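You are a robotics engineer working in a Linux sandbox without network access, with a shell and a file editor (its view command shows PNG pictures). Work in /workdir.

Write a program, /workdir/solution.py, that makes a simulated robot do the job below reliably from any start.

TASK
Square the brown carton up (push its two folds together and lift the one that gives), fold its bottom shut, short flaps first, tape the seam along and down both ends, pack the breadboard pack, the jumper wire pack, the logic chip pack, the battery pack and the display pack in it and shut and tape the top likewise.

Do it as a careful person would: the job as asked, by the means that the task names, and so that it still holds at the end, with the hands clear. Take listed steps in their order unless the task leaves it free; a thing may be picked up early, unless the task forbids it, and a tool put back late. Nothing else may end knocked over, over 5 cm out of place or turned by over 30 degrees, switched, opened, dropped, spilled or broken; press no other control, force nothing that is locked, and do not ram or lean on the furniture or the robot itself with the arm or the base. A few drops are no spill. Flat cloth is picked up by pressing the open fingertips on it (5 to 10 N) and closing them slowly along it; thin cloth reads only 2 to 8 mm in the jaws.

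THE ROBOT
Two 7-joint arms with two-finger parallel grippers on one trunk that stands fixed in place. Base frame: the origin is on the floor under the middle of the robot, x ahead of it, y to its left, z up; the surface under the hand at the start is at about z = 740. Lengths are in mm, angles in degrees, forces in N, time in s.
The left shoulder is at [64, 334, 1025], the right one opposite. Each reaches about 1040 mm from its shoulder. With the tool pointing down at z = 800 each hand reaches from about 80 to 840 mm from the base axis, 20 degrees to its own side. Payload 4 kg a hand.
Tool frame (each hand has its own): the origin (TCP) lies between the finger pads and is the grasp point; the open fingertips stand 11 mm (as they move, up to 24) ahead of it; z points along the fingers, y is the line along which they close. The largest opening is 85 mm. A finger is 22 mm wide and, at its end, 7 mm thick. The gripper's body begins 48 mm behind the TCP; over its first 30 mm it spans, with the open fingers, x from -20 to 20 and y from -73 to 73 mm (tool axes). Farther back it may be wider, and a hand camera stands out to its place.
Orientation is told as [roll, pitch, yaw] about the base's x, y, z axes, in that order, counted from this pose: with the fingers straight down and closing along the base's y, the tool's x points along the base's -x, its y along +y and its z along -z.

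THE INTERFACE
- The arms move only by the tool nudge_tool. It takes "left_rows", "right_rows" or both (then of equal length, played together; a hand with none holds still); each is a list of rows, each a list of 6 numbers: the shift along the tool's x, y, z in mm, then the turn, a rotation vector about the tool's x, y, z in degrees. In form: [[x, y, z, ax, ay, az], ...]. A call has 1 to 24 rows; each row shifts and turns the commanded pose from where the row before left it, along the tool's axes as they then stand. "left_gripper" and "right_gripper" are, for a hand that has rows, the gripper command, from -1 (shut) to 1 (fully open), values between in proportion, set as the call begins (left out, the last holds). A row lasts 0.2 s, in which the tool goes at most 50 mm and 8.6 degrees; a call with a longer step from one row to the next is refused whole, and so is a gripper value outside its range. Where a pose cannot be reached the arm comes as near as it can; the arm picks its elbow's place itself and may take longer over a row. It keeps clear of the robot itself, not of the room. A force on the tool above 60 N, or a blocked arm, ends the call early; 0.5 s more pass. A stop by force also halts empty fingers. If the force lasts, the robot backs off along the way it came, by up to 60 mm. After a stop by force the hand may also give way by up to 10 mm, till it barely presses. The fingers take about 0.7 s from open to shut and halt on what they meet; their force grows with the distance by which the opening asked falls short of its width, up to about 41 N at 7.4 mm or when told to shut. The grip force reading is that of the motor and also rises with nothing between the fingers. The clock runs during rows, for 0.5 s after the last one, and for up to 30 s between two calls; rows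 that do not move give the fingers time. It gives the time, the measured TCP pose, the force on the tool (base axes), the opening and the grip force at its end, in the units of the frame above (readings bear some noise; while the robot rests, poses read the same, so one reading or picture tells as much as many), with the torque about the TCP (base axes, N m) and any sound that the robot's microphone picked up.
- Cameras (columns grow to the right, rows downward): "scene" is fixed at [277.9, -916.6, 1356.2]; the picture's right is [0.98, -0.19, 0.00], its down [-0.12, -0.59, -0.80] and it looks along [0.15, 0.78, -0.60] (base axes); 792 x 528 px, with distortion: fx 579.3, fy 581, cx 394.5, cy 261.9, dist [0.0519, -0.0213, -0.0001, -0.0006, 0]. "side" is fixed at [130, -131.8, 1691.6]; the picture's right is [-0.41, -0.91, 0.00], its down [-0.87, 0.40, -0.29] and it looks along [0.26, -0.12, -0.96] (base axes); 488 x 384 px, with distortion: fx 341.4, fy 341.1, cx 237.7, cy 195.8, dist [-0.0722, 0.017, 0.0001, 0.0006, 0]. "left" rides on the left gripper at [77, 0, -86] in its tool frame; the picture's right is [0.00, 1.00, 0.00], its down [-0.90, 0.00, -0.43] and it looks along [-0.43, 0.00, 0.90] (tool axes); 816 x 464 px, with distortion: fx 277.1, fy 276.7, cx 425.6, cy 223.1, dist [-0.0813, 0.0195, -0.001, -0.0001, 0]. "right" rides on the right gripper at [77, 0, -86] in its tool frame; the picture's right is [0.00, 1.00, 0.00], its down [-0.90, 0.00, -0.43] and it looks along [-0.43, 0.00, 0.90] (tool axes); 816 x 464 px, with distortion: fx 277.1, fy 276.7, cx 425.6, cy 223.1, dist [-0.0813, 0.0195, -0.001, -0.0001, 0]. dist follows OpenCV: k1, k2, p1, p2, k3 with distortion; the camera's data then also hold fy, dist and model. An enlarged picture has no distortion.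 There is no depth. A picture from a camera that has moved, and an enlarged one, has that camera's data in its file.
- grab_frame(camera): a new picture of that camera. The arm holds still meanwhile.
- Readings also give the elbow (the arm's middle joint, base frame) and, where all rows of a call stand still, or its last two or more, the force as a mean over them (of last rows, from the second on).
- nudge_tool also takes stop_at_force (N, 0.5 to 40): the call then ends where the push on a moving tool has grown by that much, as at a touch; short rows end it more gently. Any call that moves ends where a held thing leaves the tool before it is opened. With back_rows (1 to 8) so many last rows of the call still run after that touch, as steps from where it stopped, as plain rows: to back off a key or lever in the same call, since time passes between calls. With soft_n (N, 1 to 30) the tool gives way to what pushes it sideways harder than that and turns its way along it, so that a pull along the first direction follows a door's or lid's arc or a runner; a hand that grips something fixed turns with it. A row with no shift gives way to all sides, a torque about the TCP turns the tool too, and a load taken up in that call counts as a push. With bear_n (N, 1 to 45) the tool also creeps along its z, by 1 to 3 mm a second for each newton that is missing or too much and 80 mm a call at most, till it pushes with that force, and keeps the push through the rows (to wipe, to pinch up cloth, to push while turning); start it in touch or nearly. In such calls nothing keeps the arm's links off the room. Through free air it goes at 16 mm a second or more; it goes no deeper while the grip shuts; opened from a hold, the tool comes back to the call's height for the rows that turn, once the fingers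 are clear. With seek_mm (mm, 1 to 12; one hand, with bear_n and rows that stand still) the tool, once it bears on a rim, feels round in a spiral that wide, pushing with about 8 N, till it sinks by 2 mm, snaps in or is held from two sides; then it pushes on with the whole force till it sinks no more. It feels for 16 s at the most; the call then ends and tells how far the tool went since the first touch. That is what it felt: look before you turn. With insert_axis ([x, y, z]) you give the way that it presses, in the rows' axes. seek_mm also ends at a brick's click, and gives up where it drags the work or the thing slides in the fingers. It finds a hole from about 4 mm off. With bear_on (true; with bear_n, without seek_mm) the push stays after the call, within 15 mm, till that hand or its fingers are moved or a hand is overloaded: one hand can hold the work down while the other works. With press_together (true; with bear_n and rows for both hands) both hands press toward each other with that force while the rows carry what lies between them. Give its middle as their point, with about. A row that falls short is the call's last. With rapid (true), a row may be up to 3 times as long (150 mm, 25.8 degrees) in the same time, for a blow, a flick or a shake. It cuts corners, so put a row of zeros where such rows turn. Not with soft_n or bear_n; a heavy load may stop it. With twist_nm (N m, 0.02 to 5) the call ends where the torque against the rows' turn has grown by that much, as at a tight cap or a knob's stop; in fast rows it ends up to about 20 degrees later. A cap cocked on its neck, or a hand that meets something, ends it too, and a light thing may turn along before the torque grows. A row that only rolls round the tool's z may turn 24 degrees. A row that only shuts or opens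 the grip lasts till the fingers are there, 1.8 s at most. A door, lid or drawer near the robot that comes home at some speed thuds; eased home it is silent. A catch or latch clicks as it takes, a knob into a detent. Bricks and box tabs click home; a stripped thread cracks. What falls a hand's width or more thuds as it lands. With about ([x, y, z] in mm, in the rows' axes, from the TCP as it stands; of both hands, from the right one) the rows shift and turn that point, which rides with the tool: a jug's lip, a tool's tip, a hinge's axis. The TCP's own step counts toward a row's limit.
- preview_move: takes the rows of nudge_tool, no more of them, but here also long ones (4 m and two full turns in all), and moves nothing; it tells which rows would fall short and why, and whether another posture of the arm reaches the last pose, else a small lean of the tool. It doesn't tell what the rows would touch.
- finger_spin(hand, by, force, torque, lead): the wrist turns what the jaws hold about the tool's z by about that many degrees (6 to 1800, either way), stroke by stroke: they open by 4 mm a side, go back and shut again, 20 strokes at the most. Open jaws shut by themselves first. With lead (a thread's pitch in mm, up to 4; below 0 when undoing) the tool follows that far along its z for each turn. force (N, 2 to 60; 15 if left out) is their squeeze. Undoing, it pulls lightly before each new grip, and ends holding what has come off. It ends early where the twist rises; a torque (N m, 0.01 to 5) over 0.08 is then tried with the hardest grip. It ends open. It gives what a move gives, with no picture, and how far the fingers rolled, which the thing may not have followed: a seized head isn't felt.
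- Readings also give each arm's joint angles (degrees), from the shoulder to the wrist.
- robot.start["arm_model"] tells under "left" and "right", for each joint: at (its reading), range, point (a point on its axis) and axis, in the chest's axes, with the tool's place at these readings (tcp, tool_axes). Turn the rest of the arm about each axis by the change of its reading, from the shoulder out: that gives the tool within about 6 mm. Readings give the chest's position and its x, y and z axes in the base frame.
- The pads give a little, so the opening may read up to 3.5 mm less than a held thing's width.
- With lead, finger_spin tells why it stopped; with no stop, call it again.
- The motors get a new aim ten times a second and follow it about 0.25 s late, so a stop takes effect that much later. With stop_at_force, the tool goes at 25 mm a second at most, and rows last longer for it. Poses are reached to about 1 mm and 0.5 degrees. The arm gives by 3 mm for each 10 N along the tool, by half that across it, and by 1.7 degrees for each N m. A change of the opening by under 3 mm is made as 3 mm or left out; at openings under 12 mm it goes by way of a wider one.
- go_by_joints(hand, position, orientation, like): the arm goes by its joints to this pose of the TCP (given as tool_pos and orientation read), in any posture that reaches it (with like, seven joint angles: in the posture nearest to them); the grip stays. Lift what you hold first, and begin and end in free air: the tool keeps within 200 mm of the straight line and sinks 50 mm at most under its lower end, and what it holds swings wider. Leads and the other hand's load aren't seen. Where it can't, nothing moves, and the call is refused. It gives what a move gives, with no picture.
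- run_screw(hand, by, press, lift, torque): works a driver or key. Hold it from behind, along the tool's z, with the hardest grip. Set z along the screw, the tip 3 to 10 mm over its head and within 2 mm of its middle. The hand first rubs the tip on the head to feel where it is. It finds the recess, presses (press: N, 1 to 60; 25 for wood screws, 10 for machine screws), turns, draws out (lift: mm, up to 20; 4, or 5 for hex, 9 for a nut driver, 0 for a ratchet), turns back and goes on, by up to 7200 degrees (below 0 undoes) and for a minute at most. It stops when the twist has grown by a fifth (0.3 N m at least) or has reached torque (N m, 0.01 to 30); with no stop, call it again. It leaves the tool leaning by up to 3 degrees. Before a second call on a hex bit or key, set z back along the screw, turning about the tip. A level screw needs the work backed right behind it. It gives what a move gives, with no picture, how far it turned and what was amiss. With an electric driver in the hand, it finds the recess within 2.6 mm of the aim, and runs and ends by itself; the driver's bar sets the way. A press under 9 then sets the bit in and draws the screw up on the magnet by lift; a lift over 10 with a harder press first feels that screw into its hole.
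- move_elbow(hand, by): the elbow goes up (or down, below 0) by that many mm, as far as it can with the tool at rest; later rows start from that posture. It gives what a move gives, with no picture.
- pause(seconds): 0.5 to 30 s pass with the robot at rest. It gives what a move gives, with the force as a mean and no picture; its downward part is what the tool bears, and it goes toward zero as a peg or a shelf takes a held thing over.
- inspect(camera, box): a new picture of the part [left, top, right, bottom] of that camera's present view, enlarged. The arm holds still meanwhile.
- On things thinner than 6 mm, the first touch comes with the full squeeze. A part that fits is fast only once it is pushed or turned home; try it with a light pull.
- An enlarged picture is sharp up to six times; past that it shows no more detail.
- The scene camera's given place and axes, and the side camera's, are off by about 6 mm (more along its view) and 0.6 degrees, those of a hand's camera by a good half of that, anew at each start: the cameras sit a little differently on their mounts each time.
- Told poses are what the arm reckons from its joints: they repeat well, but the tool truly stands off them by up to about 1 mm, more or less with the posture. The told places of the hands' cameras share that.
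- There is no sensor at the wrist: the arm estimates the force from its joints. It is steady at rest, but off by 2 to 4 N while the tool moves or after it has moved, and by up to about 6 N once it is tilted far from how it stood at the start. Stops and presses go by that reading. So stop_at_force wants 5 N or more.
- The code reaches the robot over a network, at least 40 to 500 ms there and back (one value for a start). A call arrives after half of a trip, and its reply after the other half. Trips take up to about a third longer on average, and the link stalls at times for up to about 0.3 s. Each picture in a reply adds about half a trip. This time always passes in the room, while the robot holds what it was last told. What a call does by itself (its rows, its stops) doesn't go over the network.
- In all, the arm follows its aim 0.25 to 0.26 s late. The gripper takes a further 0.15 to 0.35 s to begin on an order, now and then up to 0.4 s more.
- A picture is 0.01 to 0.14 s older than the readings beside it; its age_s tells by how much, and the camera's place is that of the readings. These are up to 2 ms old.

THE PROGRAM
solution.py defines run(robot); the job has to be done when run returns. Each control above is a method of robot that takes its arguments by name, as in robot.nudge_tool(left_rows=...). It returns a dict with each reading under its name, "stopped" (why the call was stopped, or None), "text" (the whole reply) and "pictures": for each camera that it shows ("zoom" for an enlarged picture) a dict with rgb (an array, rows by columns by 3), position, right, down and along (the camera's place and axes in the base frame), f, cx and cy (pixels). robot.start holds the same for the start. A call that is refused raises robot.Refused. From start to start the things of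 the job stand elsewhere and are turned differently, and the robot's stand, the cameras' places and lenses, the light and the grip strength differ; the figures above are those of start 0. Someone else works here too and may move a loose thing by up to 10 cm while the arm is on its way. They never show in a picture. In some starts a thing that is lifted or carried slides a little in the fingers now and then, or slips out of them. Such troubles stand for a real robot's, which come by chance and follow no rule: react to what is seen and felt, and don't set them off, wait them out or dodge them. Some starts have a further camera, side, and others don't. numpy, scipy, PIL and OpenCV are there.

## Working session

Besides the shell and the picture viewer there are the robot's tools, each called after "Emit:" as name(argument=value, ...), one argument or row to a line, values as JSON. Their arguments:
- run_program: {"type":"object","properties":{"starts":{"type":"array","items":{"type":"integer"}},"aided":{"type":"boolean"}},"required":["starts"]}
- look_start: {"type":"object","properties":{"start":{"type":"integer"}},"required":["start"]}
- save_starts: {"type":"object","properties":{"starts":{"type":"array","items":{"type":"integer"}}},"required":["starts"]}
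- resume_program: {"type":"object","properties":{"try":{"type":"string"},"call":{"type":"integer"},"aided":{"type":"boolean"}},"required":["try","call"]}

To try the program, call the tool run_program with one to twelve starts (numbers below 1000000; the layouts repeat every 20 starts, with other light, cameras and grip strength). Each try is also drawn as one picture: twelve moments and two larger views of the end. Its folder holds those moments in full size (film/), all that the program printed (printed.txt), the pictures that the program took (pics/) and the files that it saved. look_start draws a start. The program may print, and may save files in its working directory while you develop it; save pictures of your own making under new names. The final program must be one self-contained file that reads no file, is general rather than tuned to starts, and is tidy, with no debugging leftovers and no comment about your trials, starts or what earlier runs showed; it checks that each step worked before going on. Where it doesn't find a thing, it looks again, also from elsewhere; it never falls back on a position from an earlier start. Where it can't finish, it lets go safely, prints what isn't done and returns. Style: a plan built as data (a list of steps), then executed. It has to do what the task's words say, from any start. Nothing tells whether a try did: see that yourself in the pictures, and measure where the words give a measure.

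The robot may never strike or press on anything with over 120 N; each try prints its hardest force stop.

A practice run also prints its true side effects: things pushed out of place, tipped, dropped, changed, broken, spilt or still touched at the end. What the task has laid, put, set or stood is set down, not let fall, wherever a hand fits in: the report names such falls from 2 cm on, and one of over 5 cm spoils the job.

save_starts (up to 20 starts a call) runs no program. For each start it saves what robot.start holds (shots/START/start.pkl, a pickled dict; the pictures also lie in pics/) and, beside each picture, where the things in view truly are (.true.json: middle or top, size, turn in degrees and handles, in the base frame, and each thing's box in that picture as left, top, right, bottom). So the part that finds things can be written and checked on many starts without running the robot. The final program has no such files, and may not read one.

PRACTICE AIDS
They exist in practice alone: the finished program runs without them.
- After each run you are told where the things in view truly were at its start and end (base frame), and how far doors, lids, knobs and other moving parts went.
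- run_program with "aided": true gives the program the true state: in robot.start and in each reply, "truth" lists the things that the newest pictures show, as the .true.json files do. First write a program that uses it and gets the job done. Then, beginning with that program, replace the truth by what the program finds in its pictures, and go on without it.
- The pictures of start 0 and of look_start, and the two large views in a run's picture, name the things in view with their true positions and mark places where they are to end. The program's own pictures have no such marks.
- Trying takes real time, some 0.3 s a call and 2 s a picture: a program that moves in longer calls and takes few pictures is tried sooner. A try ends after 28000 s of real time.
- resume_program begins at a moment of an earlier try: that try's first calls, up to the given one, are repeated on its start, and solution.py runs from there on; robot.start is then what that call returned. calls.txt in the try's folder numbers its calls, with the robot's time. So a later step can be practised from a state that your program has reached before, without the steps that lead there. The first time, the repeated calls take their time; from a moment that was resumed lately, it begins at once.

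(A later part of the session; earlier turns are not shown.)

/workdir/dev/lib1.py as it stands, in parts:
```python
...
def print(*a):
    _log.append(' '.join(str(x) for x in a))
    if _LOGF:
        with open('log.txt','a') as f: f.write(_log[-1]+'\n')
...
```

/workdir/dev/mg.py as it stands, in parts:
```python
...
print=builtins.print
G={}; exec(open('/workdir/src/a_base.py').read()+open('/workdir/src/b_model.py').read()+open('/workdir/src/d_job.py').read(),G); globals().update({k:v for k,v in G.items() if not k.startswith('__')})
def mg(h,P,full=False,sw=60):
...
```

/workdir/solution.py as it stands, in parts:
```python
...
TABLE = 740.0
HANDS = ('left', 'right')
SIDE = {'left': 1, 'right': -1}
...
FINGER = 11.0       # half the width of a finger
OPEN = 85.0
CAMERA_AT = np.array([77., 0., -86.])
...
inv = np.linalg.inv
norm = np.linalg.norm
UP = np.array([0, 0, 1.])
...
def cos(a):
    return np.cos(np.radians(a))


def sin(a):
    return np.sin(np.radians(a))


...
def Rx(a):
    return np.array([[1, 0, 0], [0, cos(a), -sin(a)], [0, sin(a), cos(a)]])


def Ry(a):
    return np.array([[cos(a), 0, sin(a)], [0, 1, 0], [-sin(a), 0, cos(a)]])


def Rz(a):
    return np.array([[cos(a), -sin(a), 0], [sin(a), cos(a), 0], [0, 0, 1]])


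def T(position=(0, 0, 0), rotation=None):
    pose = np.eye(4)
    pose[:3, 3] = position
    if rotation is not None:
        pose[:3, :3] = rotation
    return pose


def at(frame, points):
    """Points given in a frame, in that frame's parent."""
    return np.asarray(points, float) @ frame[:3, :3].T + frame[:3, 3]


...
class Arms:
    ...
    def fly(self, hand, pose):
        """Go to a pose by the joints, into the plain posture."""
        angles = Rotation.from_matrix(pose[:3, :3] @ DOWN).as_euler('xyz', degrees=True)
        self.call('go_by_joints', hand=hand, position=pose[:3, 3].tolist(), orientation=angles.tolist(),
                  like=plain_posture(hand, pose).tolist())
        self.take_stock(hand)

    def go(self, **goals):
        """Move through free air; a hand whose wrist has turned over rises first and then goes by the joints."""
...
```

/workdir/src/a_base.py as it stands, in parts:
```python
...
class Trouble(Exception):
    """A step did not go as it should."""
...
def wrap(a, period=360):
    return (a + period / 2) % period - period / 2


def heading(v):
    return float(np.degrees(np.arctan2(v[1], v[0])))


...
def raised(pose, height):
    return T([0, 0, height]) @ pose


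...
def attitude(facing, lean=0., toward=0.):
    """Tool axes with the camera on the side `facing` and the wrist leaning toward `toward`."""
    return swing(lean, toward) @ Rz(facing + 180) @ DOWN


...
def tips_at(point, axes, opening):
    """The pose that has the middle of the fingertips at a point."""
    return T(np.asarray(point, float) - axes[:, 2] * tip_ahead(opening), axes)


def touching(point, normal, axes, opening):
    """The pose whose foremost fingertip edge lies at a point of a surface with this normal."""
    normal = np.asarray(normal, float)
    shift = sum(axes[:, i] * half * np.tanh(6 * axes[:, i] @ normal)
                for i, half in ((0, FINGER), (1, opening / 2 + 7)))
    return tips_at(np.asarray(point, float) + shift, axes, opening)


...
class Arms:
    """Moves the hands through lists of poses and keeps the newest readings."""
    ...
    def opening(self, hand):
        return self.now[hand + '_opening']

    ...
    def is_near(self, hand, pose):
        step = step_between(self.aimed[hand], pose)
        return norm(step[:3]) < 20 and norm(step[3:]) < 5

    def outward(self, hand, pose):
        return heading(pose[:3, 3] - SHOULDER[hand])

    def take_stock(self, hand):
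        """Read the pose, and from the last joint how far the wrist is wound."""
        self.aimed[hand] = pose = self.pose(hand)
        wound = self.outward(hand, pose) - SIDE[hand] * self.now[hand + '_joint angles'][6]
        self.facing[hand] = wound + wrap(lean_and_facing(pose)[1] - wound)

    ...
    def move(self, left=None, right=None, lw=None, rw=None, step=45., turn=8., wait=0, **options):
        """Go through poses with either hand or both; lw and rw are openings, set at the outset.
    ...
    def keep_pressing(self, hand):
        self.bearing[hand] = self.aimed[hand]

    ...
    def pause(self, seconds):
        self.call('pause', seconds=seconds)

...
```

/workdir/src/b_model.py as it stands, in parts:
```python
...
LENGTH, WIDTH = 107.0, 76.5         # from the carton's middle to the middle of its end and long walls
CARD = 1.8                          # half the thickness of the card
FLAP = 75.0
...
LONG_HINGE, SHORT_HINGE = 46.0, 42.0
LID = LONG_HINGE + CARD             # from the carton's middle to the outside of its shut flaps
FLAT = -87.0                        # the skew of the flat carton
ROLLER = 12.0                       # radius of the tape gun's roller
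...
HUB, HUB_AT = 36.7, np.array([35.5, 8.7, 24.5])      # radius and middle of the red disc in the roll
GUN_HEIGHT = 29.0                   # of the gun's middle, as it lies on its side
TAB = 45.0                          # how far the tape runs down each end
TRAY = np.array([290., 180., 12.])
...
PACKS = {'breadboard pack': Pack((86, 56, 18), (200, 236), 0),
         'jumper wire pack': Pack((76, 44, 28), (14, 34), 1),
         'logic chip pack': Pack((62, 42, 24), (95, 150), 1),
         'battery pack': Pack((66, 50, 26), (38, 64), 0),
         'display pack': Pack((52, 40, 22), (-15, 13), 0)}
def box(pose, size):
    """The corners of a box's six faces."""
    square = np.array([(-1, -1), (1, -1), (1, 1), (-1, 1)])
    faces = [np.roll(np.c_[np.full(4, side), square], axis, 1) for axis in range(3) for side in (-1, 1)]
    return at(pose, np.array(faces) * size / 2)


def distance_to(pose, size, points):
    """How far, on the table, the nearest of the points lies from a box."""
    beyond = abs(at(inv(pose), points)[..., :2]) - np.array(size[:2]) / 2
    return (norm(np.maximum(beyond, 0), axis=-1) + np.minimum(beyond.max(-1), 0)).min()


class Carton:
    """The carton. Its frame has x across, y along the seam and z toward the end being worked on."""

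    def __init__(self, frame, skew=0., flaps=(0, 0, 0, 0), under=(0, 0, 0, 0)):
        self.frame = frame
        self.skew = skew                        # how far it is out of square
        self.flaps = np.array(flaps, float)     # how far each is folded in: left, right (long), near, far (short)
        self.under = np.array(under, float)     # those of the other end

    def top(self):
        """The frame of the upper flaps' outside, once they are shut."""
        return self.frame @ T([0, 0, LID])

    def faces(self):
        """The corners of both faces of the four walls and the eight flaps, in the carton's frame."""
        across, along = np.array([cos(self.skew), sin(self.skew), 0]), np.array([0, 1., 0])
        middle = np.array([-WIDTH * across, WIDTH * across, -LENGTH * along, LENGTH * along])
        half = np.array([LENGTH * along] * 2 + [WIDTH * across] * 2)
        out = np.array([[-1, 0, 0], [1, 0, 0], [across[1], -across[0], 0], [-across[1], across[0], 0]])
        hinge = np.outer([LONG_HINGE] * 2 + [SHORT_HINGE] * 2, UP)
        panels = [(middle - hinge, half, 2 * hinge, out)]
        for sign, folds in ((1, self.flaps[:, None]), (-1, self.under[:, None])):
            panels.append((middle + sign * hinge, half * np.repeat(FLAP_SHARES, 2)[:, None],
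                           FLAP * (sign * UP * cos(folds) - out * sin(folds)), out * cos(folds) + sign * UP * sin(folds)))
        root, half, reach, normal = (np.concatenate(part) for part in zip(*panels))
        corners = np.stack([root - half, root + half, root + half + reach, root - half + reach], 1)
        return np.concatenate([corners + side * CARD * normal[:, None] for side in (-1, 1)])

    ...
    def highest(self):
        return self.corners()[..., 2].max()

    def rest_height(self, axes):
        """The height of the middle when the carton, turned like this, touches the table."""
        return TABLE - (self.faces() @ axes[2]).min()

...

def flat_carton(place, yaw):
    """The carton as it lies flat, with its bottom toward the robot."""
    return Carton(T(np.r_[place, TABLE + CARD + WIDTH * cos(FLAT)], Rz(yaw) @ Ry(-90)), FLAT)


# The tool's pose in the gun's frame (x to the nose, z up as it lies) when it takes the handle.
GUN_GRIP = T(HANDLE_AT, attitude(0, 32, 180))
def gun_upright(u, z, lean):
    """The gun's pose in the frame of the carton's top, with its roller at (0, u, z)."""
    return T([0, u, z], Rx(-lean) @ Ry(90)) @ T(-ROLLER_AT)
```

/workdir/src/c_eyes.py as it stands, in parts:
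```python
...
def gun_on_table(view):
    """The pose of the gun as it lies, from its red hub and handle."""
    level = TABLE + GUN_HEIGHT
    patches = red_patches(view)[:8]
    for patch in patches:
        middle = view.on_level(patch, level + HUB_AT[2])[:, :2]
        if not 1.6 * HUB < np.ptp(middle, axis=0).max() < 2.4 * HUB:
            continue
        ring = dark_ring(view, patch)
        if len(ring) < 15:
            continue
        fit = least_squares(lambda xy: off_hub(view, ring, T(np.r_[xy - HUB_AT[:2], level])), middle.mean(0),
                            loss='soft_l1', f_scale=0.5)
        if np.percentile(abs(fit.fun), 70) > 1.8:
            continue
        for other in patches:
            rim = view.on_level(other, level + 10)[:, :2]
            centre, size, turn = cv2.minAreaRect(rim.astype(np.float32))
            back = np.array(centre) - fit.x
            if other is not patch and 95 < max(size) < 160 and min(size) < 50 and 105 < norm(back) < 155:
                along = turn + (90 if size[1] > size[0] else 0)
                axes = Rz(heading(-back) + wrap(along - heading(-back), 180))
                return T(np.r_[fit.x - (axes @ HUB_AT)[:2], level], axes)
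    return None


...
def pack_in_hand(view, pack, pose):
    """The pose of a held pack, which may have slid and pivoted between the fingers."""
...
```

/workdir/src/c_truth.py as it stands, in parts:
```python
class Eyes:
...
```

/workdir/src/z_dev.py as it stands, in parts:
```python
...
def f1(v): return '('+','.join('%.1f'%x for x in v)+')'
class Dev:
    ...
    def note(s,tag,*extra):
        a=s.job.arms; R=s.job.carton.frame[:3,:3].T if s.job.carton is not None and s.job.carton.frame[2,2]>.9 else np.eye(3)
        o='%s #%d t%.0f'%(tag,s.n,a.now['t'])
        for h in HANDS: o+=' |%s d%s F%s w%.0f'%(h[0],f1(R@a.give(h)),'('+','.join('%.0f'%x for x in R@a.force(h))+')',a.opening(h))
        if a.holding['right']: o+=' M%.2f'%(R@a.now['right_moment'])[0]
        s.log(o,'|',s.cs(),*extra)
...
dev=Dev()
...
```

View /workdir/view/a.png

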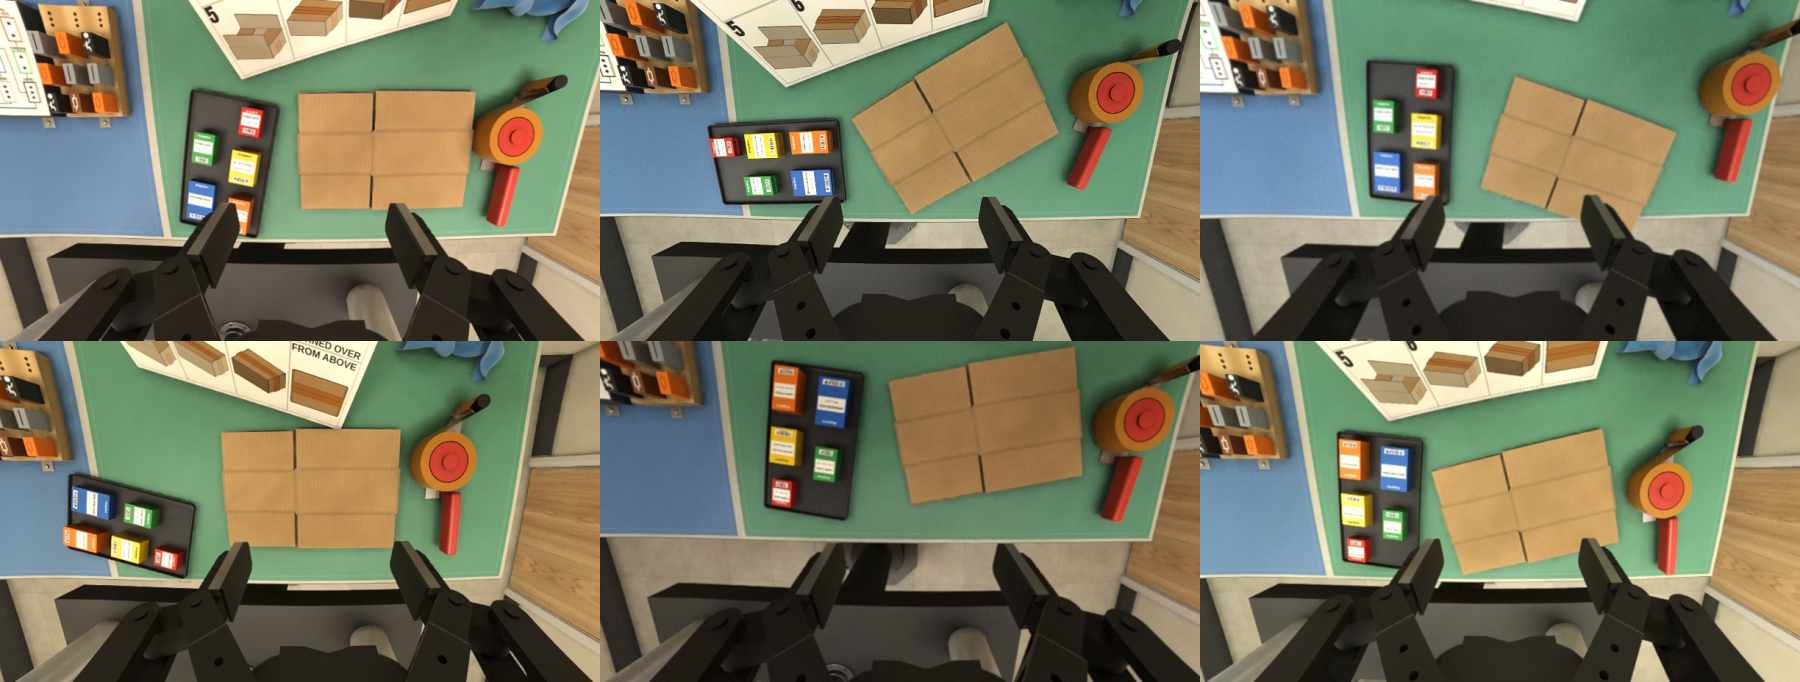

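```bash
cd /workdir && cp src/d_job.py dev/d_job_v1.py && cat > src/d_job.py <<'EOF'
# ---------------------------------------------------------------- the job

ACROSS = -17.0          # the carton's yaw with a short flap by each hand
WATCH = -70.0           # the way that the left camera faces while it looks at the carton
ELSEWHERE = np.array([(0, 0), (-60, 60), (50, -50)])     # shifts of a camera that has not found a thing
FREE = TABLE + 260      # above this the hands are clear of everything
SQUARING = np.array([   # the walls' angle, the push, the hands' leans, the right tips' depth and their press
    (2, 18, 0, 0, 6, 0), (4, 20, 0, 0, 6, 0), (7, 16, 0, 0, 6, 0), (12, 10, 0, 0, 6, 0), (20, 5, 0, 0, 6, 0),
    (30, 3, 0, 0, 6, 0), (45, 2, 8, 5, 9, 0), (60, 2, 15, 18, 12, 0), (75, 1, 22, 33, 15, 0), (90, 1, 28, 45, 17, 6),
    (105, 1, 28, 45, 19, 7), (120, 1, 28, 45, 20, 8)], float)


def taping_yaw(place):
    """The carton's yaw at which the right arm reaches its far end and the gun's handle passes the shoulder."""
    return -56 - 0.15 * (place[0] - 420) + 0.12 * (place[1] + 240)


def camera_over(place, height, facing=0., lean=15.):
    """The pose that has a hand's camera this high over a place of the table; at a lean of 25 it looks straight down."""
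    axes = attitude(facing, lean, facing + 180)
    return T(np.r_[place[:2], TABLE + height] - axes @ CAMERA_AT, axes)


def between(a, b, share):
    """A pose on the way from a to b, which differ by a shift and a turn about the upright."""
    turn = heading((b[:3, :3] @ a[:3, :3].T)[:, 0])
    return T(a[:3, 3] + share * (b[:3, 3] - a[:3, 3]), Rz(share * turn) @ a[:3, :3])


class Job:
    def __init__(self, robot):
        self.arms = Arms(robot)
        self.eyes = Eyes(self.arms)
        self.front = self.side = None       # the table's front and right edges
        self.place = None                   # where the carton is worked on
        self.carton = self.tray = self.gun = None
        self.gun_home = self.gun_rest = None    # where the gun belongs, and where it lies between uses
        self.grip = GUN_GRIP                # the right hand's pose in the gun's frame
        self.packs = {}                     # where each was last seen
        self.held = None                    # the pose of the pack in the left hand, in the tool's frame
        self.packed = []

    # ------------------------------------------------------------ looking

    def survey(self):
        """Find the table's edges, the tray, the flat carton and the gun, and choose the work place."""
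        arms, eyes = self.arms, self.eyes
        for shift in ELSEWHERE:
            arms.fly('right', camera_over(shift + [520, -560], 420))
            arms.fly('left', camera_over(shift + [480, -130], 420))
            self.front, self.side, self.tray, self.carton, self.gun = found = eyes.survey()
            if all(thing is not None for thing in found):
                break
        else:
            raise Trouble('the table, the tray, the carton and the gun were not all found')
        self.gun_home = self.gun_rest = None
        self.place = np.array([np.clip(self.front + 140, 385, 480), min(-235, box(self.tray, TRAY)[..., 1].min() - 135)])

    def look_at_carton(self, *others):
        """Measure the carton and return its top. Tell by a Trouble if one of the other models fits it better."""
        arms, eyes = self.arms, self.eyes
        if eyes.just_looked():
            return self.carton.top()
        for shift in np.r_[ELSEWHERE[:1], ELSEWHERE]:
            carton = self.carton
            middle, height = carton.frame[:2, 3] + shift, carton.highest() - TABLE + 250
            if carton.skew < -80:
                hand = 'right'
                arms.go(left=camera_over(middle + [0, 300], 300), lw=OPEN)
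                arms.go(right=camera_over(middle, 280), rw=OPEN)
            else:
                hand, ahead, lying = 'left', Rz(WATCH)[:2, 0], carton.frame[2, 0] > 0.9
                if not arms.holding['right']:
                    arms.go(right=camera_over(middle + 300 * ahead, height - 20, WATCH, -10))
                arms.go(left=camera_over(middle - (160 if lying else 25) * ahead, height, WATCH, 40 if lying else 25),
                        lw=OPEN)
            found, which = eyes.carton(hand, [carton, *others])
            if found is not None:
                self.carton = found
                if which:
                    raise Trouble('the carton is not as it should be by now')
                if norm(found.frame[:2, 3] - carton.frame[:2, 3]) < 45:
                    return found.top()
        raise Trouble('the carton was not found')

    def expect(self, carton, *others):
        """Check that the carton has become like this model, and has not stayed as it was."""
        before, self.carton = self.carton, carton
        return self.look_at_carton(before, *others)

    def check_unmoved(self):
        if self.eyes.carton_has_moved(self.carton):
            raise Trouble('the carton has been moved')

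    def look_at_gun(self):
        """Find the gun from where the right hand is, else from elsewhere."""
        gun = self.eyes.gun(self.gun)
        for shift in ELSEWHERE:
            if gun is None:
                self.arms.go(right=camera_over(self.gun[:2, 3] + shift, 340))
                gun = self.eyes.gun(self.gun)
        if gun is None:
            raise Trouble('the tape gun was not found')
        self.gun = gun

    def look_at_pack(self, name):
        """Find a pack from where the left hand is, else from over the tray."""
        pack = self.eyes.pack(name, self.packs[name][:3, 3], 110, self.tray) if name in self.packs else None
        for shift in ELSEWHERE:
            if pack is None:
                self.arms.go(left=camera_over(self.tray[:2, 3] + shift, 370, lean=20), lw=OPEN)
                pack = self.eyes.pack(name, self.tray[:3, 3], 280, self.tray)
        if pack is None:
            raise Trouble('the %s was not found' % name)
        self.packs[name] = pack

    # ------------------------------------------------------------ getting clear

    def retreat(self):
        """Draw both hands back and up into free air; a hand that holds something keeps it."""
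        arms = self.arms
        arms.bearing.clear()
        for hand in HANDS:
            arms.take_stock(hand)
        with suppress(Trouble):
            arms.move(**{h[0] + 'w': max(arms.opening(h) + 6, 30) for h in HANDS if not arms.holding[h]}, wait=3)
        low = [h for h in HANDS if arms.aimed[h][2, 3] < FREE]
        for rise in (False, True):
            goals = {h: raised(arms.aimed[h], FREE - arms.aimed[h][2, 3]) if rise else arms.aimed[h] @ T([0, 0, -25])
                     for h in low}
            with suppress(Trouble):
                if goals:
                    arms.move(**goals, step=25)

    def let_go(self):
        """Set down whatever is held where it came from, and leave the hands clear."""
        arms = self.arms
        with suppress(Trouble):
            if arms.holding['left']:
                name = next(name for name in PACKS if name not in self.packed)
                self.set_pack_down(self.packs[name] @ inv(self.held))
        with suppress(Trouble):
            if arms.holding['right'] or self.gun_rest is not self.gun_home:
                self.put_gun_down(True)
        self.retreat()

    # ------------------------------------------------------------ squaring

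    def make_room(self):
        """Lay the gun further right if it is in the way, and slide the flat carton clear of the tray."""
        arms = self.arms
        for attempt in range(4):
            self.look_at_carton()
            flat = self.carton.ground()
            yaw = heading(flat[:3, 0])
            goal = flat @ T([0, -75, 0], Rz(np.clip(yaw, -8, 22) - yaw)) @ T([0, 75, 0])
            fingers = [(v, 136, 0) for v in range(-30, 31, 10)]
            fold = [(v, 106, 0) for v in range(-120, 121, 10)]
            while min(distance_to(self.tray, TRAY, at(goal, points)) for points in (fingers, fold)) < 8:
                goal = T([0, -2, 0]) @ goal
            right_hand = at(goal, [(v, -297, 0) for v in range(-70, 71, 10)])
            if self.gun_rest is None and (distance_to(self.gun, GUN_SIZE, right_hand) < 3
                                          or distance_to(self.gun, GUN_SIZE, np.r_[self.place, TABLE]) < 220):
                self.take_gun(40)
                self.gun_rest = T([min(self.gun[0, 3], self.front + 200), min(self.gun[1, 3], self.side + 75), self.gun[2, 3]])
            if arms.holding['right']:
                self.put_gun_down(lift=40)
            elif -12 < yaw < 26 and distance_to(self.tray, TRAY, at(flat, fingers)) > 3:
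                return
            else:
                self.slide_flat(flat, goal)
        raise Trouble('the flat carton did not slide clear of the tray')

    def slide_flat(self, flat, goal):
        arms = self.arms
        press = tips_at([0, -75, 4 * CARD - 5], attitude(0), OPEN)
        arms.move(right=raised(flat @ press, 35), rw=OPEN)
        self.check_unmoved()
        arms.move(right=flat @ press, step=8)
        dev.note('pressed')  #dev
        arms.move(right=[between(flat @ press, goal @ press, share) for share in (0.5, 1.05)], step=6, turn=2)
        dev.note('slid')  #dev
        arms.move(right=raised(goal @ press, 60), step=25)
        self.carton = lying_carton(goal, FLAT)

    def square_carton(self):
        """Push the folds together, lift the right one, and bend the walls well past square so that they stay."""
        arms = self.arms
        if self.carton.skew < -80:
            self.make_room()
        self.look_at_carton()
        flat, start = self.carton.ground(), max(2., 89 + self.carton.skew)
        slide = np.clip(flat[1, 3] + 260, 75, 140) if start < 30 else 0

        def shift(angle):
            return slide * (cos(min(angle, 90)) - cos(start))

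        def stage(angle, push):
            numbers = [np.interp(angle, SQUARING[:, 0], column) for column in SQUARING.T[1:]]
            return [numbers[0] if push is None else push] + numbers[1:]

        def stop(angle, push=None):
            push, lean = stage(angle, push)[:2]
            corner = [0, 106 - push + shift(angle) + 3 * sin(angle), 1.5 + 2 * FINGER * sin(lean)]
            return flat @ T(corner, Rx(-lean)) @ tips_at([0, FINGER, 0], attitude(90), 44)

        def lift(angle, push=None):
            push, _, lean, low, press = stage(angle, push)
            fold = [0, -105 + shift(angle) - (151 - press) * cos(angle) + push - 1.5 * sin(angle),
                    8 + (150 - press) * sin(angle - 2 * cos(min(angle, 90))) - 3 * sin(angle)]
            return flat @ T(fold, Rx(-lean)) @ tips_at([0, -FINGER, -low], attitude(-90), 44)

        def both(low, high, **options):
            angles = [start] + [angle for angle in SQUARING[:, 0] if max(low, start) < angle <= high]
            angles = angles[1:] if low > start else angles
            if high > start:
                arms.move(left=[stop(angle) for angle in angles], right=[lift(angle) for angle in angles], **options)

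        left, right = stop(start, -7), lift(start, -8)
        arms.move(left=raised(left, 150), right=raised(right, 150), lw=44, rw=44)
        arms.move(left=raised(left, 25), right=raised(right, 25), step=35)
        self.check_unmoved()
        if arms.move(left=left, right=right, step=6, stop_at_force=12):
            raise Trouble('the fingers did not get down beside the folds')
        dev.note('down')  #dev
        both(0, 30, step=5)
        dev.note('a30')  #dev
        both(30, 90, step=12, turn=6)
        dev.note('a90')  #dev
        arms.keep_pressing('right')
        out = arms.aimed['left'] @ T([15, 0, -15])
        arms.move(left=[out, T(flat[:3, :3] @ [0, 60, 50]) @ out, T(flat[:3, :3] @ [0, 190, 130]) @ out], step=25)
        arms.move(right=[lift(105), lift(120), lift(130)], step=8)
        arms.move(right=raised(lift(138), -14), step=4, stop_at_force=8)
        dev.note('a135')  #dev
        arms.pause(7)
        arms.move(right=[raised(lift(angle, 0), 2) for angle in (125, 115, 105, 95)]
                  + [lift(90, -15), raised(lift(90, -30), 60)], step=15)
        dev.note('released')  #dev
        flat = flat @ T([0, shift(90), 0])
        self.expect(lying_carton(flat, 0), lying_carton(flat, -30), lying_carton(flat, -60))
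        if self.carton.skew < -8:
            raise Trouble('the carton has not stayed square')

    # ------------------------------------------------------------ turning the carton

    def tumble(self, walls, yaw, first, inward=0.):
        """Clamp two opposite walls between the hands, turn the carton a quarter over and set it on the work place.

        walls: 0 for the long ones, 1 for the ends; first: how far each hand is rolled back at the outset;
        inward: how far from the middle toward the open end the hands take hold. Returns the carton's new model.
        """
        arms = self.arms
        self.look_at_carton()
        carton = self.carton
        axis = carton.frame[:3, walls] * np.sign(carton.frame[1, walls])
        start, start_yaw = carton.frame[:3, 3], heading(axis) - 90
        turned = Rz(-start_yaw) @ carton.frame[:3, :3]

        def carrier(share, clear=0.):
            axes = Rz(start_yaw + share * (yaw - start_yaw)) @ Ry(90 * share)
            place = start[:2] + share * (self.place - start[:2])
            return T(np.r_[place, carton.rest_height(axes @ turned) + clear], axes)

        def clamp(hand, gap):
            out = np.array([0, SIDE[hand], 0])
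            axes = Ry(first[hand]) @ attitude(-90 * SIDE[hand], 58, 90 * SIDE[hand])
            return touching(out * ((WIDTH, LENGTH)[walls] + CARD + gap) - inward * turned[:, 2], out, axes, 56)

        def both(stages, **options):
            arms.move(**{h: [frame @ clamp(h, gap) for frame, gap in stages] for h in HANDS}, **options)

        above = carton.highest() - start[2] + 20
        both([(carrier(0, above), 35), (carrier(0), 25)], lw=56, rw=56)
        self.check_unmoved()
        both([(carrier(0), 4), (carrier(0), -9)], step=12)
        dev.note('clamped')  #dev
        both([(carrier(0, 20), -9)], step=15)
        both([(carrier(share, 20), -9) for share in np.linspace(0, 1, 10)[1:]], step=25, turn=6)
        dev.note('turned')  #dev
        both([(carrier(1, 5), -9), (carrier(1), -9)], step=8)
        both([(carrier(1), 3), (carrier(1), 25)], step=12)
        dev.note('set')  #dev
        after = carton._replace(frame=carrier(1) @ T(rotation=turned))
        both([(carrier(1, after.highest() - after.frame[2, 3] + 20), 35)])
        return after

    def stand_bottom_up(self):
        self.expect(self.tumble(1, ACROSS + 5, {'left': -35, 'right': -20}))

    def stand_on_end(self):
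        self.expect(self.tumble(0, 5, {'left': -35, 'right': -65}))

    def stand_on_bottom(self):
        after = self.tumble(0, 20, {'left': -50, 'right': -65}, 14)
        dev.end = 'top'  #dev
        self.expect(Carton(after.frame @ T(rotation=Rx(180)), -after.skew, after.under, after.flaps))

    def turn_carton(self, wanted=None):
        """Slide the carton by one long flap to the work place, and turn it to the yaw wanted, or for taping."""
        arms, wanted = self.arms, wanted or taping_yaw(self.place)
        top, goal = self.look_at_carton(), T(np.r_[self.place, self.carton.top()[2, 3]], Rz(wanted))
        for attempt in range(3):
            if self.is_placed(wanted):
                return
            carton = self.carton
            pinch = T([WIDTH - 55 * sin(carton.flaps[1]), WIDTH * sin(carton.skew), 55 - CARD], attitude(90))
            arms.move(left=T([0, 100, 0]) @ arms.aimed['left'], right=raised(top @ pinch, 70), rw=50)
            self.check_unmoved()
            if arms.move(right=top @ pinch, step=25):
                raise Trouble('the fingers did not get round the flap')
            arms.move(rw=0, wait=4)
            dev.note('pinched')  #dev
            way = [between(top, goal, share) @ raised(pinch, 2) for share in np.linspace(0, 1, 6)]
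            arms.move(right=way + [goal @ pinch], step=15, turn=5)
            arms.move(rw=40, wait=3)
            arms.move(right=raised(goal @ pinch, 80))
            self.carton = carton._replace(frame=goal @ T([0, 0, -LID]))
            top = self.look_at_carton()
        if not self.is_placed(wanted):
            raise Trouble('the carton does not stay at the work place')

    def is_placed(self, yaw):
        frame = self.carton.frame
        return norm(frame[:2, 3] - self.place) < 15 and abs(wrap(heading(frame[:3, 0]) - yaw)) < 6

    # ------------------------------------------------------------ flaps

    def fold_short_flaps(self, bend):
        """Both hands push the short flaps in past level at once, and hold them till they have set."""
        arms = self.arms
        self.turn_carton(ACROSS)
        top = self.carton.top()

        def pose(hand, fold, gap=0.):
            side = SIDE[hand]
            out = np.array([0, side, 0.])
            normal = out * cos(fold) + UP * sin(fold)
            point = [0, side * LENGTH, SHORT_HINGE - LID] + 55 * (UP * cos(fold) - out * sin(fold)) + normal * (CARD + gap)
            return top @ touching(point, normal, attitude(90 * side, 12, 90 * side), 0)

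        def both(folds, gap=0., lift=0., **options):
            arms.move(**{h: [raised(pose(h, f, gap), lift) for f in folds] for h in HANDS}, **options)

        both([0], 18, 70, lw=0, rw=0)
        self.check_unmoved()
        both([0], 18)
        both(np.linspace(0, bend, 10), step=12)
        dev.note('bent')  #dev
        arms.pause(12)
        both(np.linspace(bend, 60, 5), step=20)
        both([55], 10, 80)
        self.expect(self.carton._replace(flaps=np.array([0, 0, 0.6 * bend, 0.6 * bend])))

    def fold_long_flaps(self):
        """The right hand keeps the short flaps level while the left folds its flap; then the right folds its own."""
        arms = self.arms
        self.turn_carton()
        top = self.carton.top()

        def bridge(height):
            return top @ tips_at([50, 0, SHORT_HINGE - LID + CARD + height], attitude(0), OPEN)

        def on_edge(fold, gap=0.):
            lean = np.interp(fold, [0, 50], [24, 40])
            edge = np.array([-WIDTH + FLAP * sin(fold) - CARD * cos(fold), 20, FLAP * cos(fold) + CARD * (sin(fold) - 1)])
            slope = min(lean, 90 - fold)
            heel = edge - 14 * np.array([cos(slope), 0, sin(slope)]) + [0, 0, gap]
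            axes = attitude(0, lean, 180)
            return top @ tips_at(heel + FINGER * axes[:, 0], axes, 60)

        def outside(fold, gap=0.):
            normal = np.array([cos(fold), 0, sin(fold)])
            point = np.array([WIDTH - 55 * sin(fold), 10, 55 * cos(fold) - CARD]) + normal * (CARD + gap)
            return top @ touching(point, normal, attitude(0, 28, 0), 60)

        start = self.carton.flaps[0]
        arms.move(left=on_edge(start, 50), right=bridge(130), lw=60, rw=OPEN)
        self.check_unmoved()
        arms.move(left=on_edge(start, 8), right=bridge(35), step=30)
        arms.move(right=bridge(-2), step=12)
        dev.note('bridge')  #dev
        arms.move(left=[on_edge(max(start, fold), gap) for fold, gap in ((0, -5), (10, -6), (20, -6))], step=6)
        dev.note('n20')  #dev
        arms.move(left=[on_edge(max(start, 35), -5), on_edge(50, -4)], step=8)
        dev.note('n50')  #dev
        arms.keep_pressing('left')
        arms.move(right=[bridge(60), bridge(110)], step=30)
        arms.move(left=[on_edge(65, -4), on_edge(80, -4), on_edge(90, -11)], right=raised(outside(0, 20), 50), rw=60, step=12)
        arms.keep_pressing('left')
        dev.note('n90')  #dev
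        arms.move(right=[outside(0, 20), outside(0, 5)], step=25)
        arms.move(right=[outside(fold) for fold in (0, 10, 20, 35)] + [outside(50, -1), outside(68, -3)], step=8)
        dev.note('f68')  #dev
        arms.keep_pressing('right')
        arms.move(left=[on_edge(90), on_edge(75), on_edge(60), on_edge(45), on_edge(40, 30)], step=15)
        arms.move(right=[outside(80, -4), outside(90, -6)], step=8)
        dev.note('f90')  #dev
        arms.pause(5)
        arms.move(right=[outside(75), outside(60), outside(45), raised(outside(40), 40)], step=15)
        folded, *halfway = (self.carton._replace(flaps=np.array([left, right, 88., 88.]))
                            for left, right in ((48, 48), (48, 8), (8, 48)))
        self.expect(folded, *halfway)

    # ------------------------------------------------------------ packing

    def pack(self, name):
        """Take a pack across its width and set it on its stack in the carton."""
        arms, pack = self.arms, PACKS[name]
        width, height = pack.size[1:]
        lean, facing, along = ((0, -90, 35), (15, 90, -53))[pack.stack]
        if not arms.holding['left']:
            if not self.packed:
                self.turn_carton(ACROSS)
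            self.take_pack(name, tips_at([0, 0, 7 - height / 2], attitude(0, lean, 0), width))
        floor = CARD - SHORT_HINGE + sum(PACKS[other].size[2] for other in self.packed if PACKS[other].stack == pack.stack)
        stack = self.carton.frame @ T([0, along, floor + height / 2])
        goal = self.carton.frame @ tips_at([0, along, floor + 7], attitude(facing, lean, facing), width)
        arms.move(left=raised(goal, self.over_carton() - goal[2, 3]))
        self.check_unmoved()
        self.held = inv(arms.pose('left')) @ self.eyes.pack_in_hand(name, arms.pose('left') @ self.held)
        slid = stack[:3, 3] - (goal @ self.held)[:3, 3]
        dev.note('over', f1(slid))  #dev
        self.set_pack_down(T(np.clip(slid, -8, 20 * UP + 8)) @ goal)
        inside = self.eyes.pack(name, stack[:3, 3], 40)
        if inside is None:
            print('The %s was set down in the carton, but is not seen to lie level there.' % name)
        self.packed.append(name)

    def over_carton(self):
        return self.carton.highest() + 35

    def take_pack(self, name, grip):
        arms, width = self.arms, PACKS[name].size[1]

        def around():
            return min((self.packs[name] @ T(rotation=Rz(turn)) @ grip for turn in (0, 180)),
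                       key=lambda pose: abs(wrap(heading(pose[:3, 0]) - arms.outward('left', pose))))

        if name not in self.packs:
            self.look_at_pack(name)
        arms.go(left=raised(around(), self.over_carton() - around()[2, 3]), lw=width + 14)
        self.look_at_pack(name)
        for attempt in range(3):
            before = around()
            arms.move(left=raised(before, 55), lw=width + 14)
            self.look_at_pack(name)
            if arms.is_near('left', raised(around(), 55)):
                break
        else:
            raise Trouble('the %s was not found at rest' % name)
        arms.move(left=raised(around(), 28), step=20)
        if arms.move(left=around(), step=6, stop_at_force=9) and arms.pose('left')[2, 3] > around()[2, 3] + 4:
            raise Trouble('the fingers did not get down beside the %s' % name)
        arms.move(lw=0, wait=4)
        dev.note('grip ' + name)  #dev
        if abs(arms.opening('left') - width + 1) > 5:
            raise Trouble('the fingers did not close on the %s' % name)
        arms.holding['left'], self.held = width, inv(around()) @ self.packs[name]
        arms.move(left=raised(around(), 30), step=12)
        arms.move(left=raised(around(), self.over_carton() - around()[2, 3]), step=35)

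    def set_pack_down(self, goal):
        arms = self.arms
        above, width = raised(goal, self.over_carton() - goal[2, 3]), arms.holding['left']
        arms.move(left=[above, raised(goal, 16)], step=25)
        arms.move(left=raised(goal, -8), step=3, stop_at_force=6)
        dev.note('set', f1(arms.pose('left')[:3, 3] - goal[:3, 3]))  #dev
        arms.holding['left'] = 0
        arms.move(lw=width + 8, wait=3)
        arms.move(left=[raised(goal, 30), above], step=35)

    # ------------------------------------------------------------ the tape gun

    def take_gun(self, lift=200):
        arms = self.arms
        if arms.holding['right']:
            return
        arms.go(right=raised(self.gun @ GUN_GRIP, 200) @ T([0, 0, 40]), rw=50)
        self.look_at_gun()
        for attempt in range(3):
            arms.go(right=raised(self.gun @ GUN_GRIP, 60), rw=50)
            closer = self.eyes.gun(self.gun)
            self.gun = self.gun if closer is None else closer
            if arms.is_near('right', raised(self.gun @ GUN_GRIP, 60)):
                break
        if self.gun_home is None:
            self.gun_home = self.gun_rest = self.gun
        self.grip, grip = GUN_GRIP, self.gun @ GUN_GRIP
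        arms.move(right=raised(grip, 35), step=20)
        if arms.move(right=grip, step=6, stop_at_force=12):
            raise Trouble('the fingers did not get down beside the handle')
        arms.move(rw=0, wait=5)
        if not 17 < arms.opening('right') < 27:
            raise Trouble('the fingers did not close on the handle')
        arms.holding['right'] = 22
        arms.move(right=raised(grip, 30), step=12)
        arms.move(right=raised(grip, lift), step=30)
        dev.note('gun')  #dev

    def put_gun_down(self, home=False, lift=200):
        """Lay the gun where it rests between uses, or where it belongs."""
        arms = self.arms
        self.take_gun(lift)
        where = self.gun_home if home else self.gun_rest
        arms.move(right=raised(where @ self.grip, lift))
        arms.move(right=raised(where @ self.grip, 40), step=35)
        self.grip = self.eyes.grip(self.grip)
        grip = where @ self.grip
        arms.move(right=raised(grip, 15), step=20)
        arms.move(right=raised(grip, -8), step=4, stop_at_force=7)
        dev.note('down', f1(arms.pose('right')[:3, 3] - grip[:3, 3]))  #dev
        arms.holding['right'], self.gun, self.gun_rest = 0, where, where
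        arms.move(rw=50, wait=4)
        arms.move(right=[raised(arms.aimed['right'], 60), raised(where @ GUN_GRIP, 200) @ T([0, 0, 40])], step=35)
        self.look_at_gun()
        if norm(self.gun[:3, 3] - where[:3, 3]) > 30 or abs(heading((inv(where) @ self.gun)[:3, 0])) > 18:
            raise Trouble('the tape gun does not lie where it should')

    def tape_seam(self):
        """Roll the tape up the far end, along the seam and down the near end, while the left hand holds."""
        arms = self.arms
        self.take_gun()
        arms.go(right=T([40, 0, 0]) @ raised(self.gun @ self.grip, 200))
        self.grip = self.eyes.grip(self.grip)
        top = self.look_at_carton()

        def straddle(height):
            axes = attitude(55, 25, 235)
            return top @ tips_at(np.array([0, -55, height]) + FINGER * axes[:, 0], axes, OPEN)

        def anchor(height, x=-58):
            axes = attitude(0, 45, 180)
            return top @ tips_at(np.array([x, 0, height]) + FINGER * axes[:, 0], axes, OPEN)

        def roll(*stages, **options):
            arms.move(right=[top @ gun_upright(*stage) @ self.grip for stage in stages], **options)

        def beside(u):
            return top @ T([150, 0, 60], Ry(-35)) @ gun_upright(u, 0, -25) @ self.grip

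        end = LENGTH + CARD + ROLLER
        arms.move(left=straddle(70))
        self.check_unmoved()
        arms.move(left=[straddle(45), straddle(-12)], step=12)
        arms.keep_pressing('left')
        dev.note('straddle')  #dev
        arms.move(right=beside(110))
        roll((end + 10, 30, -5), (end + 12, 5, -3))
        self.grip = self.eyes.grip(self.grip)
        roll((end + 8, -TAB, 1), step=25)
        dev.note('free')  #dev
        roll((end - 8, -TAB, 1), step=5, wait=1)
        dev.note('wall')  #dev
        roll((end - 8, -6, 1), step=8)
        dev.note('up')  #dev
        roll((end - 8, 4, 1), (end - 11, 10, 0), (end - 20, 9.5, 0), (end - 30, 7, 0), step=4)
        dev.note('corner')  #dev
        roll((35, 6, -5), step=10)
        dev.note('half')  #dev
        arms.keep_pressing('right')
        arms.move(left=straddle(40), step=20)
        arms.move(left=[T(top[:3, :3] @ [-80, -10, 0]) @ straddle(50), anchor(40, -75), anchor(10)], step=35)
        arms.move(left=anchor(-13), step=8)
        arms.keep_pressing('left')
        self.grip = self.eyes.grip(self.grip)
        dev.note('anchor')  #dev
        roll((-10, 6, -15), (-60, 5, -38), (-104, 5, -52), step=10, turn=4)
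        dev.note('end')  #dev
        roll((10 - end, 7, -52), (2 - end, 5, -52), (-end - 10, 2, -52), (-end - 10, -9, -52), (7 - end, -10, -52), step=4)
        dev.note('over')  #dev
        roll((7 - end, -TAB, -52), step=8)
        dev.note('down')  #dev
        roll((4 - end, -TAB, -40), (-1 - end, -TAB, -25), step=6, turn=3)
        dev.note('cut')  #dev
        roll((-end - 30, -TAB, -20), step=15)
        roll((-end - 35, 30, -30), step=25)
        arms.move(left=[anchor(10), anchor(90, -110)], step=30)
        arms.move(right=beside(-end))
        dev.note('away')  #dev
        arms.move(right=raised(self.gun @ self.grip, 200))
        self.expect(self.carton._replace(flaps=np.full(4, 90.)))
        self.check_tape()

    def check_tape(self):
        """Look for the tape on the seam and, from beyond each end, on that end."""
        top = self.carton.top()
        for side in (0, 1, -1):
            if side:
                self.arms.move(left=camera_over(at(top, [0, 190 * side, 0]), top[2, 3] - TABLE + 190, WATCH, 25))
            if not self.eyes.tape(top, side):
                raise Trouble('the tape is missing on the %s' % ('seam', 'far end', 'near end')[side])


def plan():
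    """The steps of the job: what each does, the method that does it and that method's arguments."""
    def shut(end, bend):
        return [('fold the short %s flaps' % end, Job.fold_short_flaps, bend),
                ('fold the long %s flaps' % end, Job.fold_long_flaps),
                ('tape the %s' % end, Job.tape_seam),
                ('put the tape gun down', Job.put_gun_down, end == 'top')]

    return [('find the things', Job.survey),
            ('square the carton up', Job.square_carton),
            ('stand it bottom up', Job.stand_bottom_up),
            *shut('bottom', 125),
            ('turn the carton on its end', Job.stand_on_end),
            ('turn the carton on its bottom', Job.stand_on_bottom),
            *[('pack the %s' % name, Job.pack, name) for name in PACKS],
            *shut('top', 103)]
EOF
python3 - <<'EOF'
s=open('/workdir/src/b_model.py').read()
i=s.index('class Carton:'); j=s.index('    def top(self):')
s=s[:i]+'''class Carton(namedtuple('Carton', 'frame skew flaps under', defaults=(0., np.zeros(4), np.zeros(4)))):
    """The carton. Its frame has x across, y along the seam and z toward the end being worked on.

    skew: how far it is out of square; flaps: how far those of that end are folded in, the long ones
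    (left, right) and then the short ones (near, far); under: those of the other end.
    """

'''+s[j:]
s=s.replace('''    def faces(self):''','''    def ground(self):
        """The frame of the wall on which it lies, with y toward the left fold."""
        return T(np.r_[at(self.frame, [0, -75 * sin(self.skew), 0])[:2], TABLE], Rz(heading(self.frame[:3, 1]) - 90))

    def faces(self):''')
i=s.index('def flat_carton('); j=s.index("# The tool's pose in the gun's frame")
s=s[:i]+'''def lying_carton(ground, skew):
    """The carton as it lies on a long wall, with its bottom toward the robot."""
    return Carton(ground @ T([0, 75 * sin(skew), CARD + WIDTH * cos(skew)], Ry(-90)), skew)


'''+s[j:]
s=s.replace("GUN_HEIGHT = 29.0                   # of the gun's middle, as it lies on its side","GUN_SIZE = np.array([307., 125., 58.])      # as it lies on its side")
open('/workdir/src/b_model.py','w').write(s)
s=open('/workdir/src/c_view.py').read()
s=s.replace("TABLE + GUN_HEIGHT","TABLE + GUN_SIZE[2] / 2")
open('/workdir/src/c_view.py','w').write(s)
EOF
grep -n "M[-0-9]" runs/045_start2/log.txt | cut -c1-150 | head -30
```

```text
80:gun #300 t592 |l d(0.1,-0.3,-0.1) F(2,3,2) w60 |r d(0.1,-0.0,-0.4) F(0,-1,-4) w22 M-0.13 | C(383,-168,787)y33 t90 btf=51 ftf=51 ltf=88 rtf=88
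83:straddle #304 t598 |l d(2.5,-0.4,10.3) F(3,2,15) w87 |r d(-0.1,-0.3,-0.2) F(1,-1,-4) w22 M-0.20 | C(383,-168,787)y33 t90 btf=88
86:wall #309 t606 |l d(2.4,-0.0,9.9) F(1,2,16) w87 |r d(0.7,1.8,1.5) F(-1,4,-6) w22 M0.46 | C(382,-168,787)y33 t90 btf=88
88:up #310 t608 |l d(2.3,-0.1,9.9) F(1,2,16) w87 |r d(0.6,2.1,1.3) F(-0,3,-7) w22 M0.29 | C(382,-168,787)y33 t90 btf=88
90:corner #311 t611 |l d(1.7,0.8,8.9) F(1,3,15) w87 |r d(0.1,0.7,2.3) F(-1,1,0) w22 M-0.40 | C(382,-168,787)y33 t90
92:half #312 t614 |l d(1.6,0.8,8.8) F(1,3,15) w87 |r d(0.1,0.0,2.6) F(-1,1,1) w22 M-0.22 | C(382,-168,787)y33 t90
96:hop #315 t619 |l d(0.3,0.3,-0.4) F(2,4,1) w85 |r d(-0.3,0.7,2.9) F(-0,-0,1) w22 M-0.56 | C(382,-168,787)y33 t90
98:anchor #317 t620 |l d(0.1,0.2,11.2) F(-3,4,18) w86 |r d(-0.5,0.5,2.8) F(-0,0,1) w22 M-0.51 | C(382,-168,787)y33 t90
101:end #319 t628 |l d(0.3,-0.1,11.2) F(-3,3,18) w86 |r d(-0.5,0.2,0.2) F(1,1,-4) w22 M0.40 | C(382,-168,787)y33 t90
103:over #320 t632 |l d(0.4,-0.0,11.2) F(-3,3,18) w86 |r d(-1.1,-0.9,-1.7) F(-1,-5,-7) w22 M-0.86 | C(383,-168,787)y33 t90
105:down #321 t634 |l d(0.5,0.1,11.2) F(-3,3,18) w86 |r d(-1.0,-0.5,-1.1) F(-0,-5,-6) w22 M-0.94 | C(383,-168,787)y33 t90
107:cut #323 t638 |l d(0.6,0.1,11.1) F(-2,4,17) w86 |r d(-2.4,-3.2,1.5) F(0,-10,0) w22 M-1.00 | C(383,-168,787)y33 t90
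108:off #325 t639 |l d(0.6,0.1,11.2) F(-2,4,17) w86 |r d(-1.1,0.1,-0.5) F(1,2,-7) w22 M-0.49 | C(383,-168,787)y33 t90
109:away #328 t644 |l d(-0.6,0.1,-0.4) F(2,1,2) w85 |r d(-1.2,-0.2,-0.8) F(1,-1,-6) w22 M-0.09 | C(383,-168,787)y33 t90
114:down #333 t652 |l d(0.0,0.0,0.0) F(2,2,2) w85 |r d(0.0,0.0,0.0) F(1,-0,-2) w22 M-0.11 | C(383,-168,787)y33 t90 (1.4,1.0,3.0)
```

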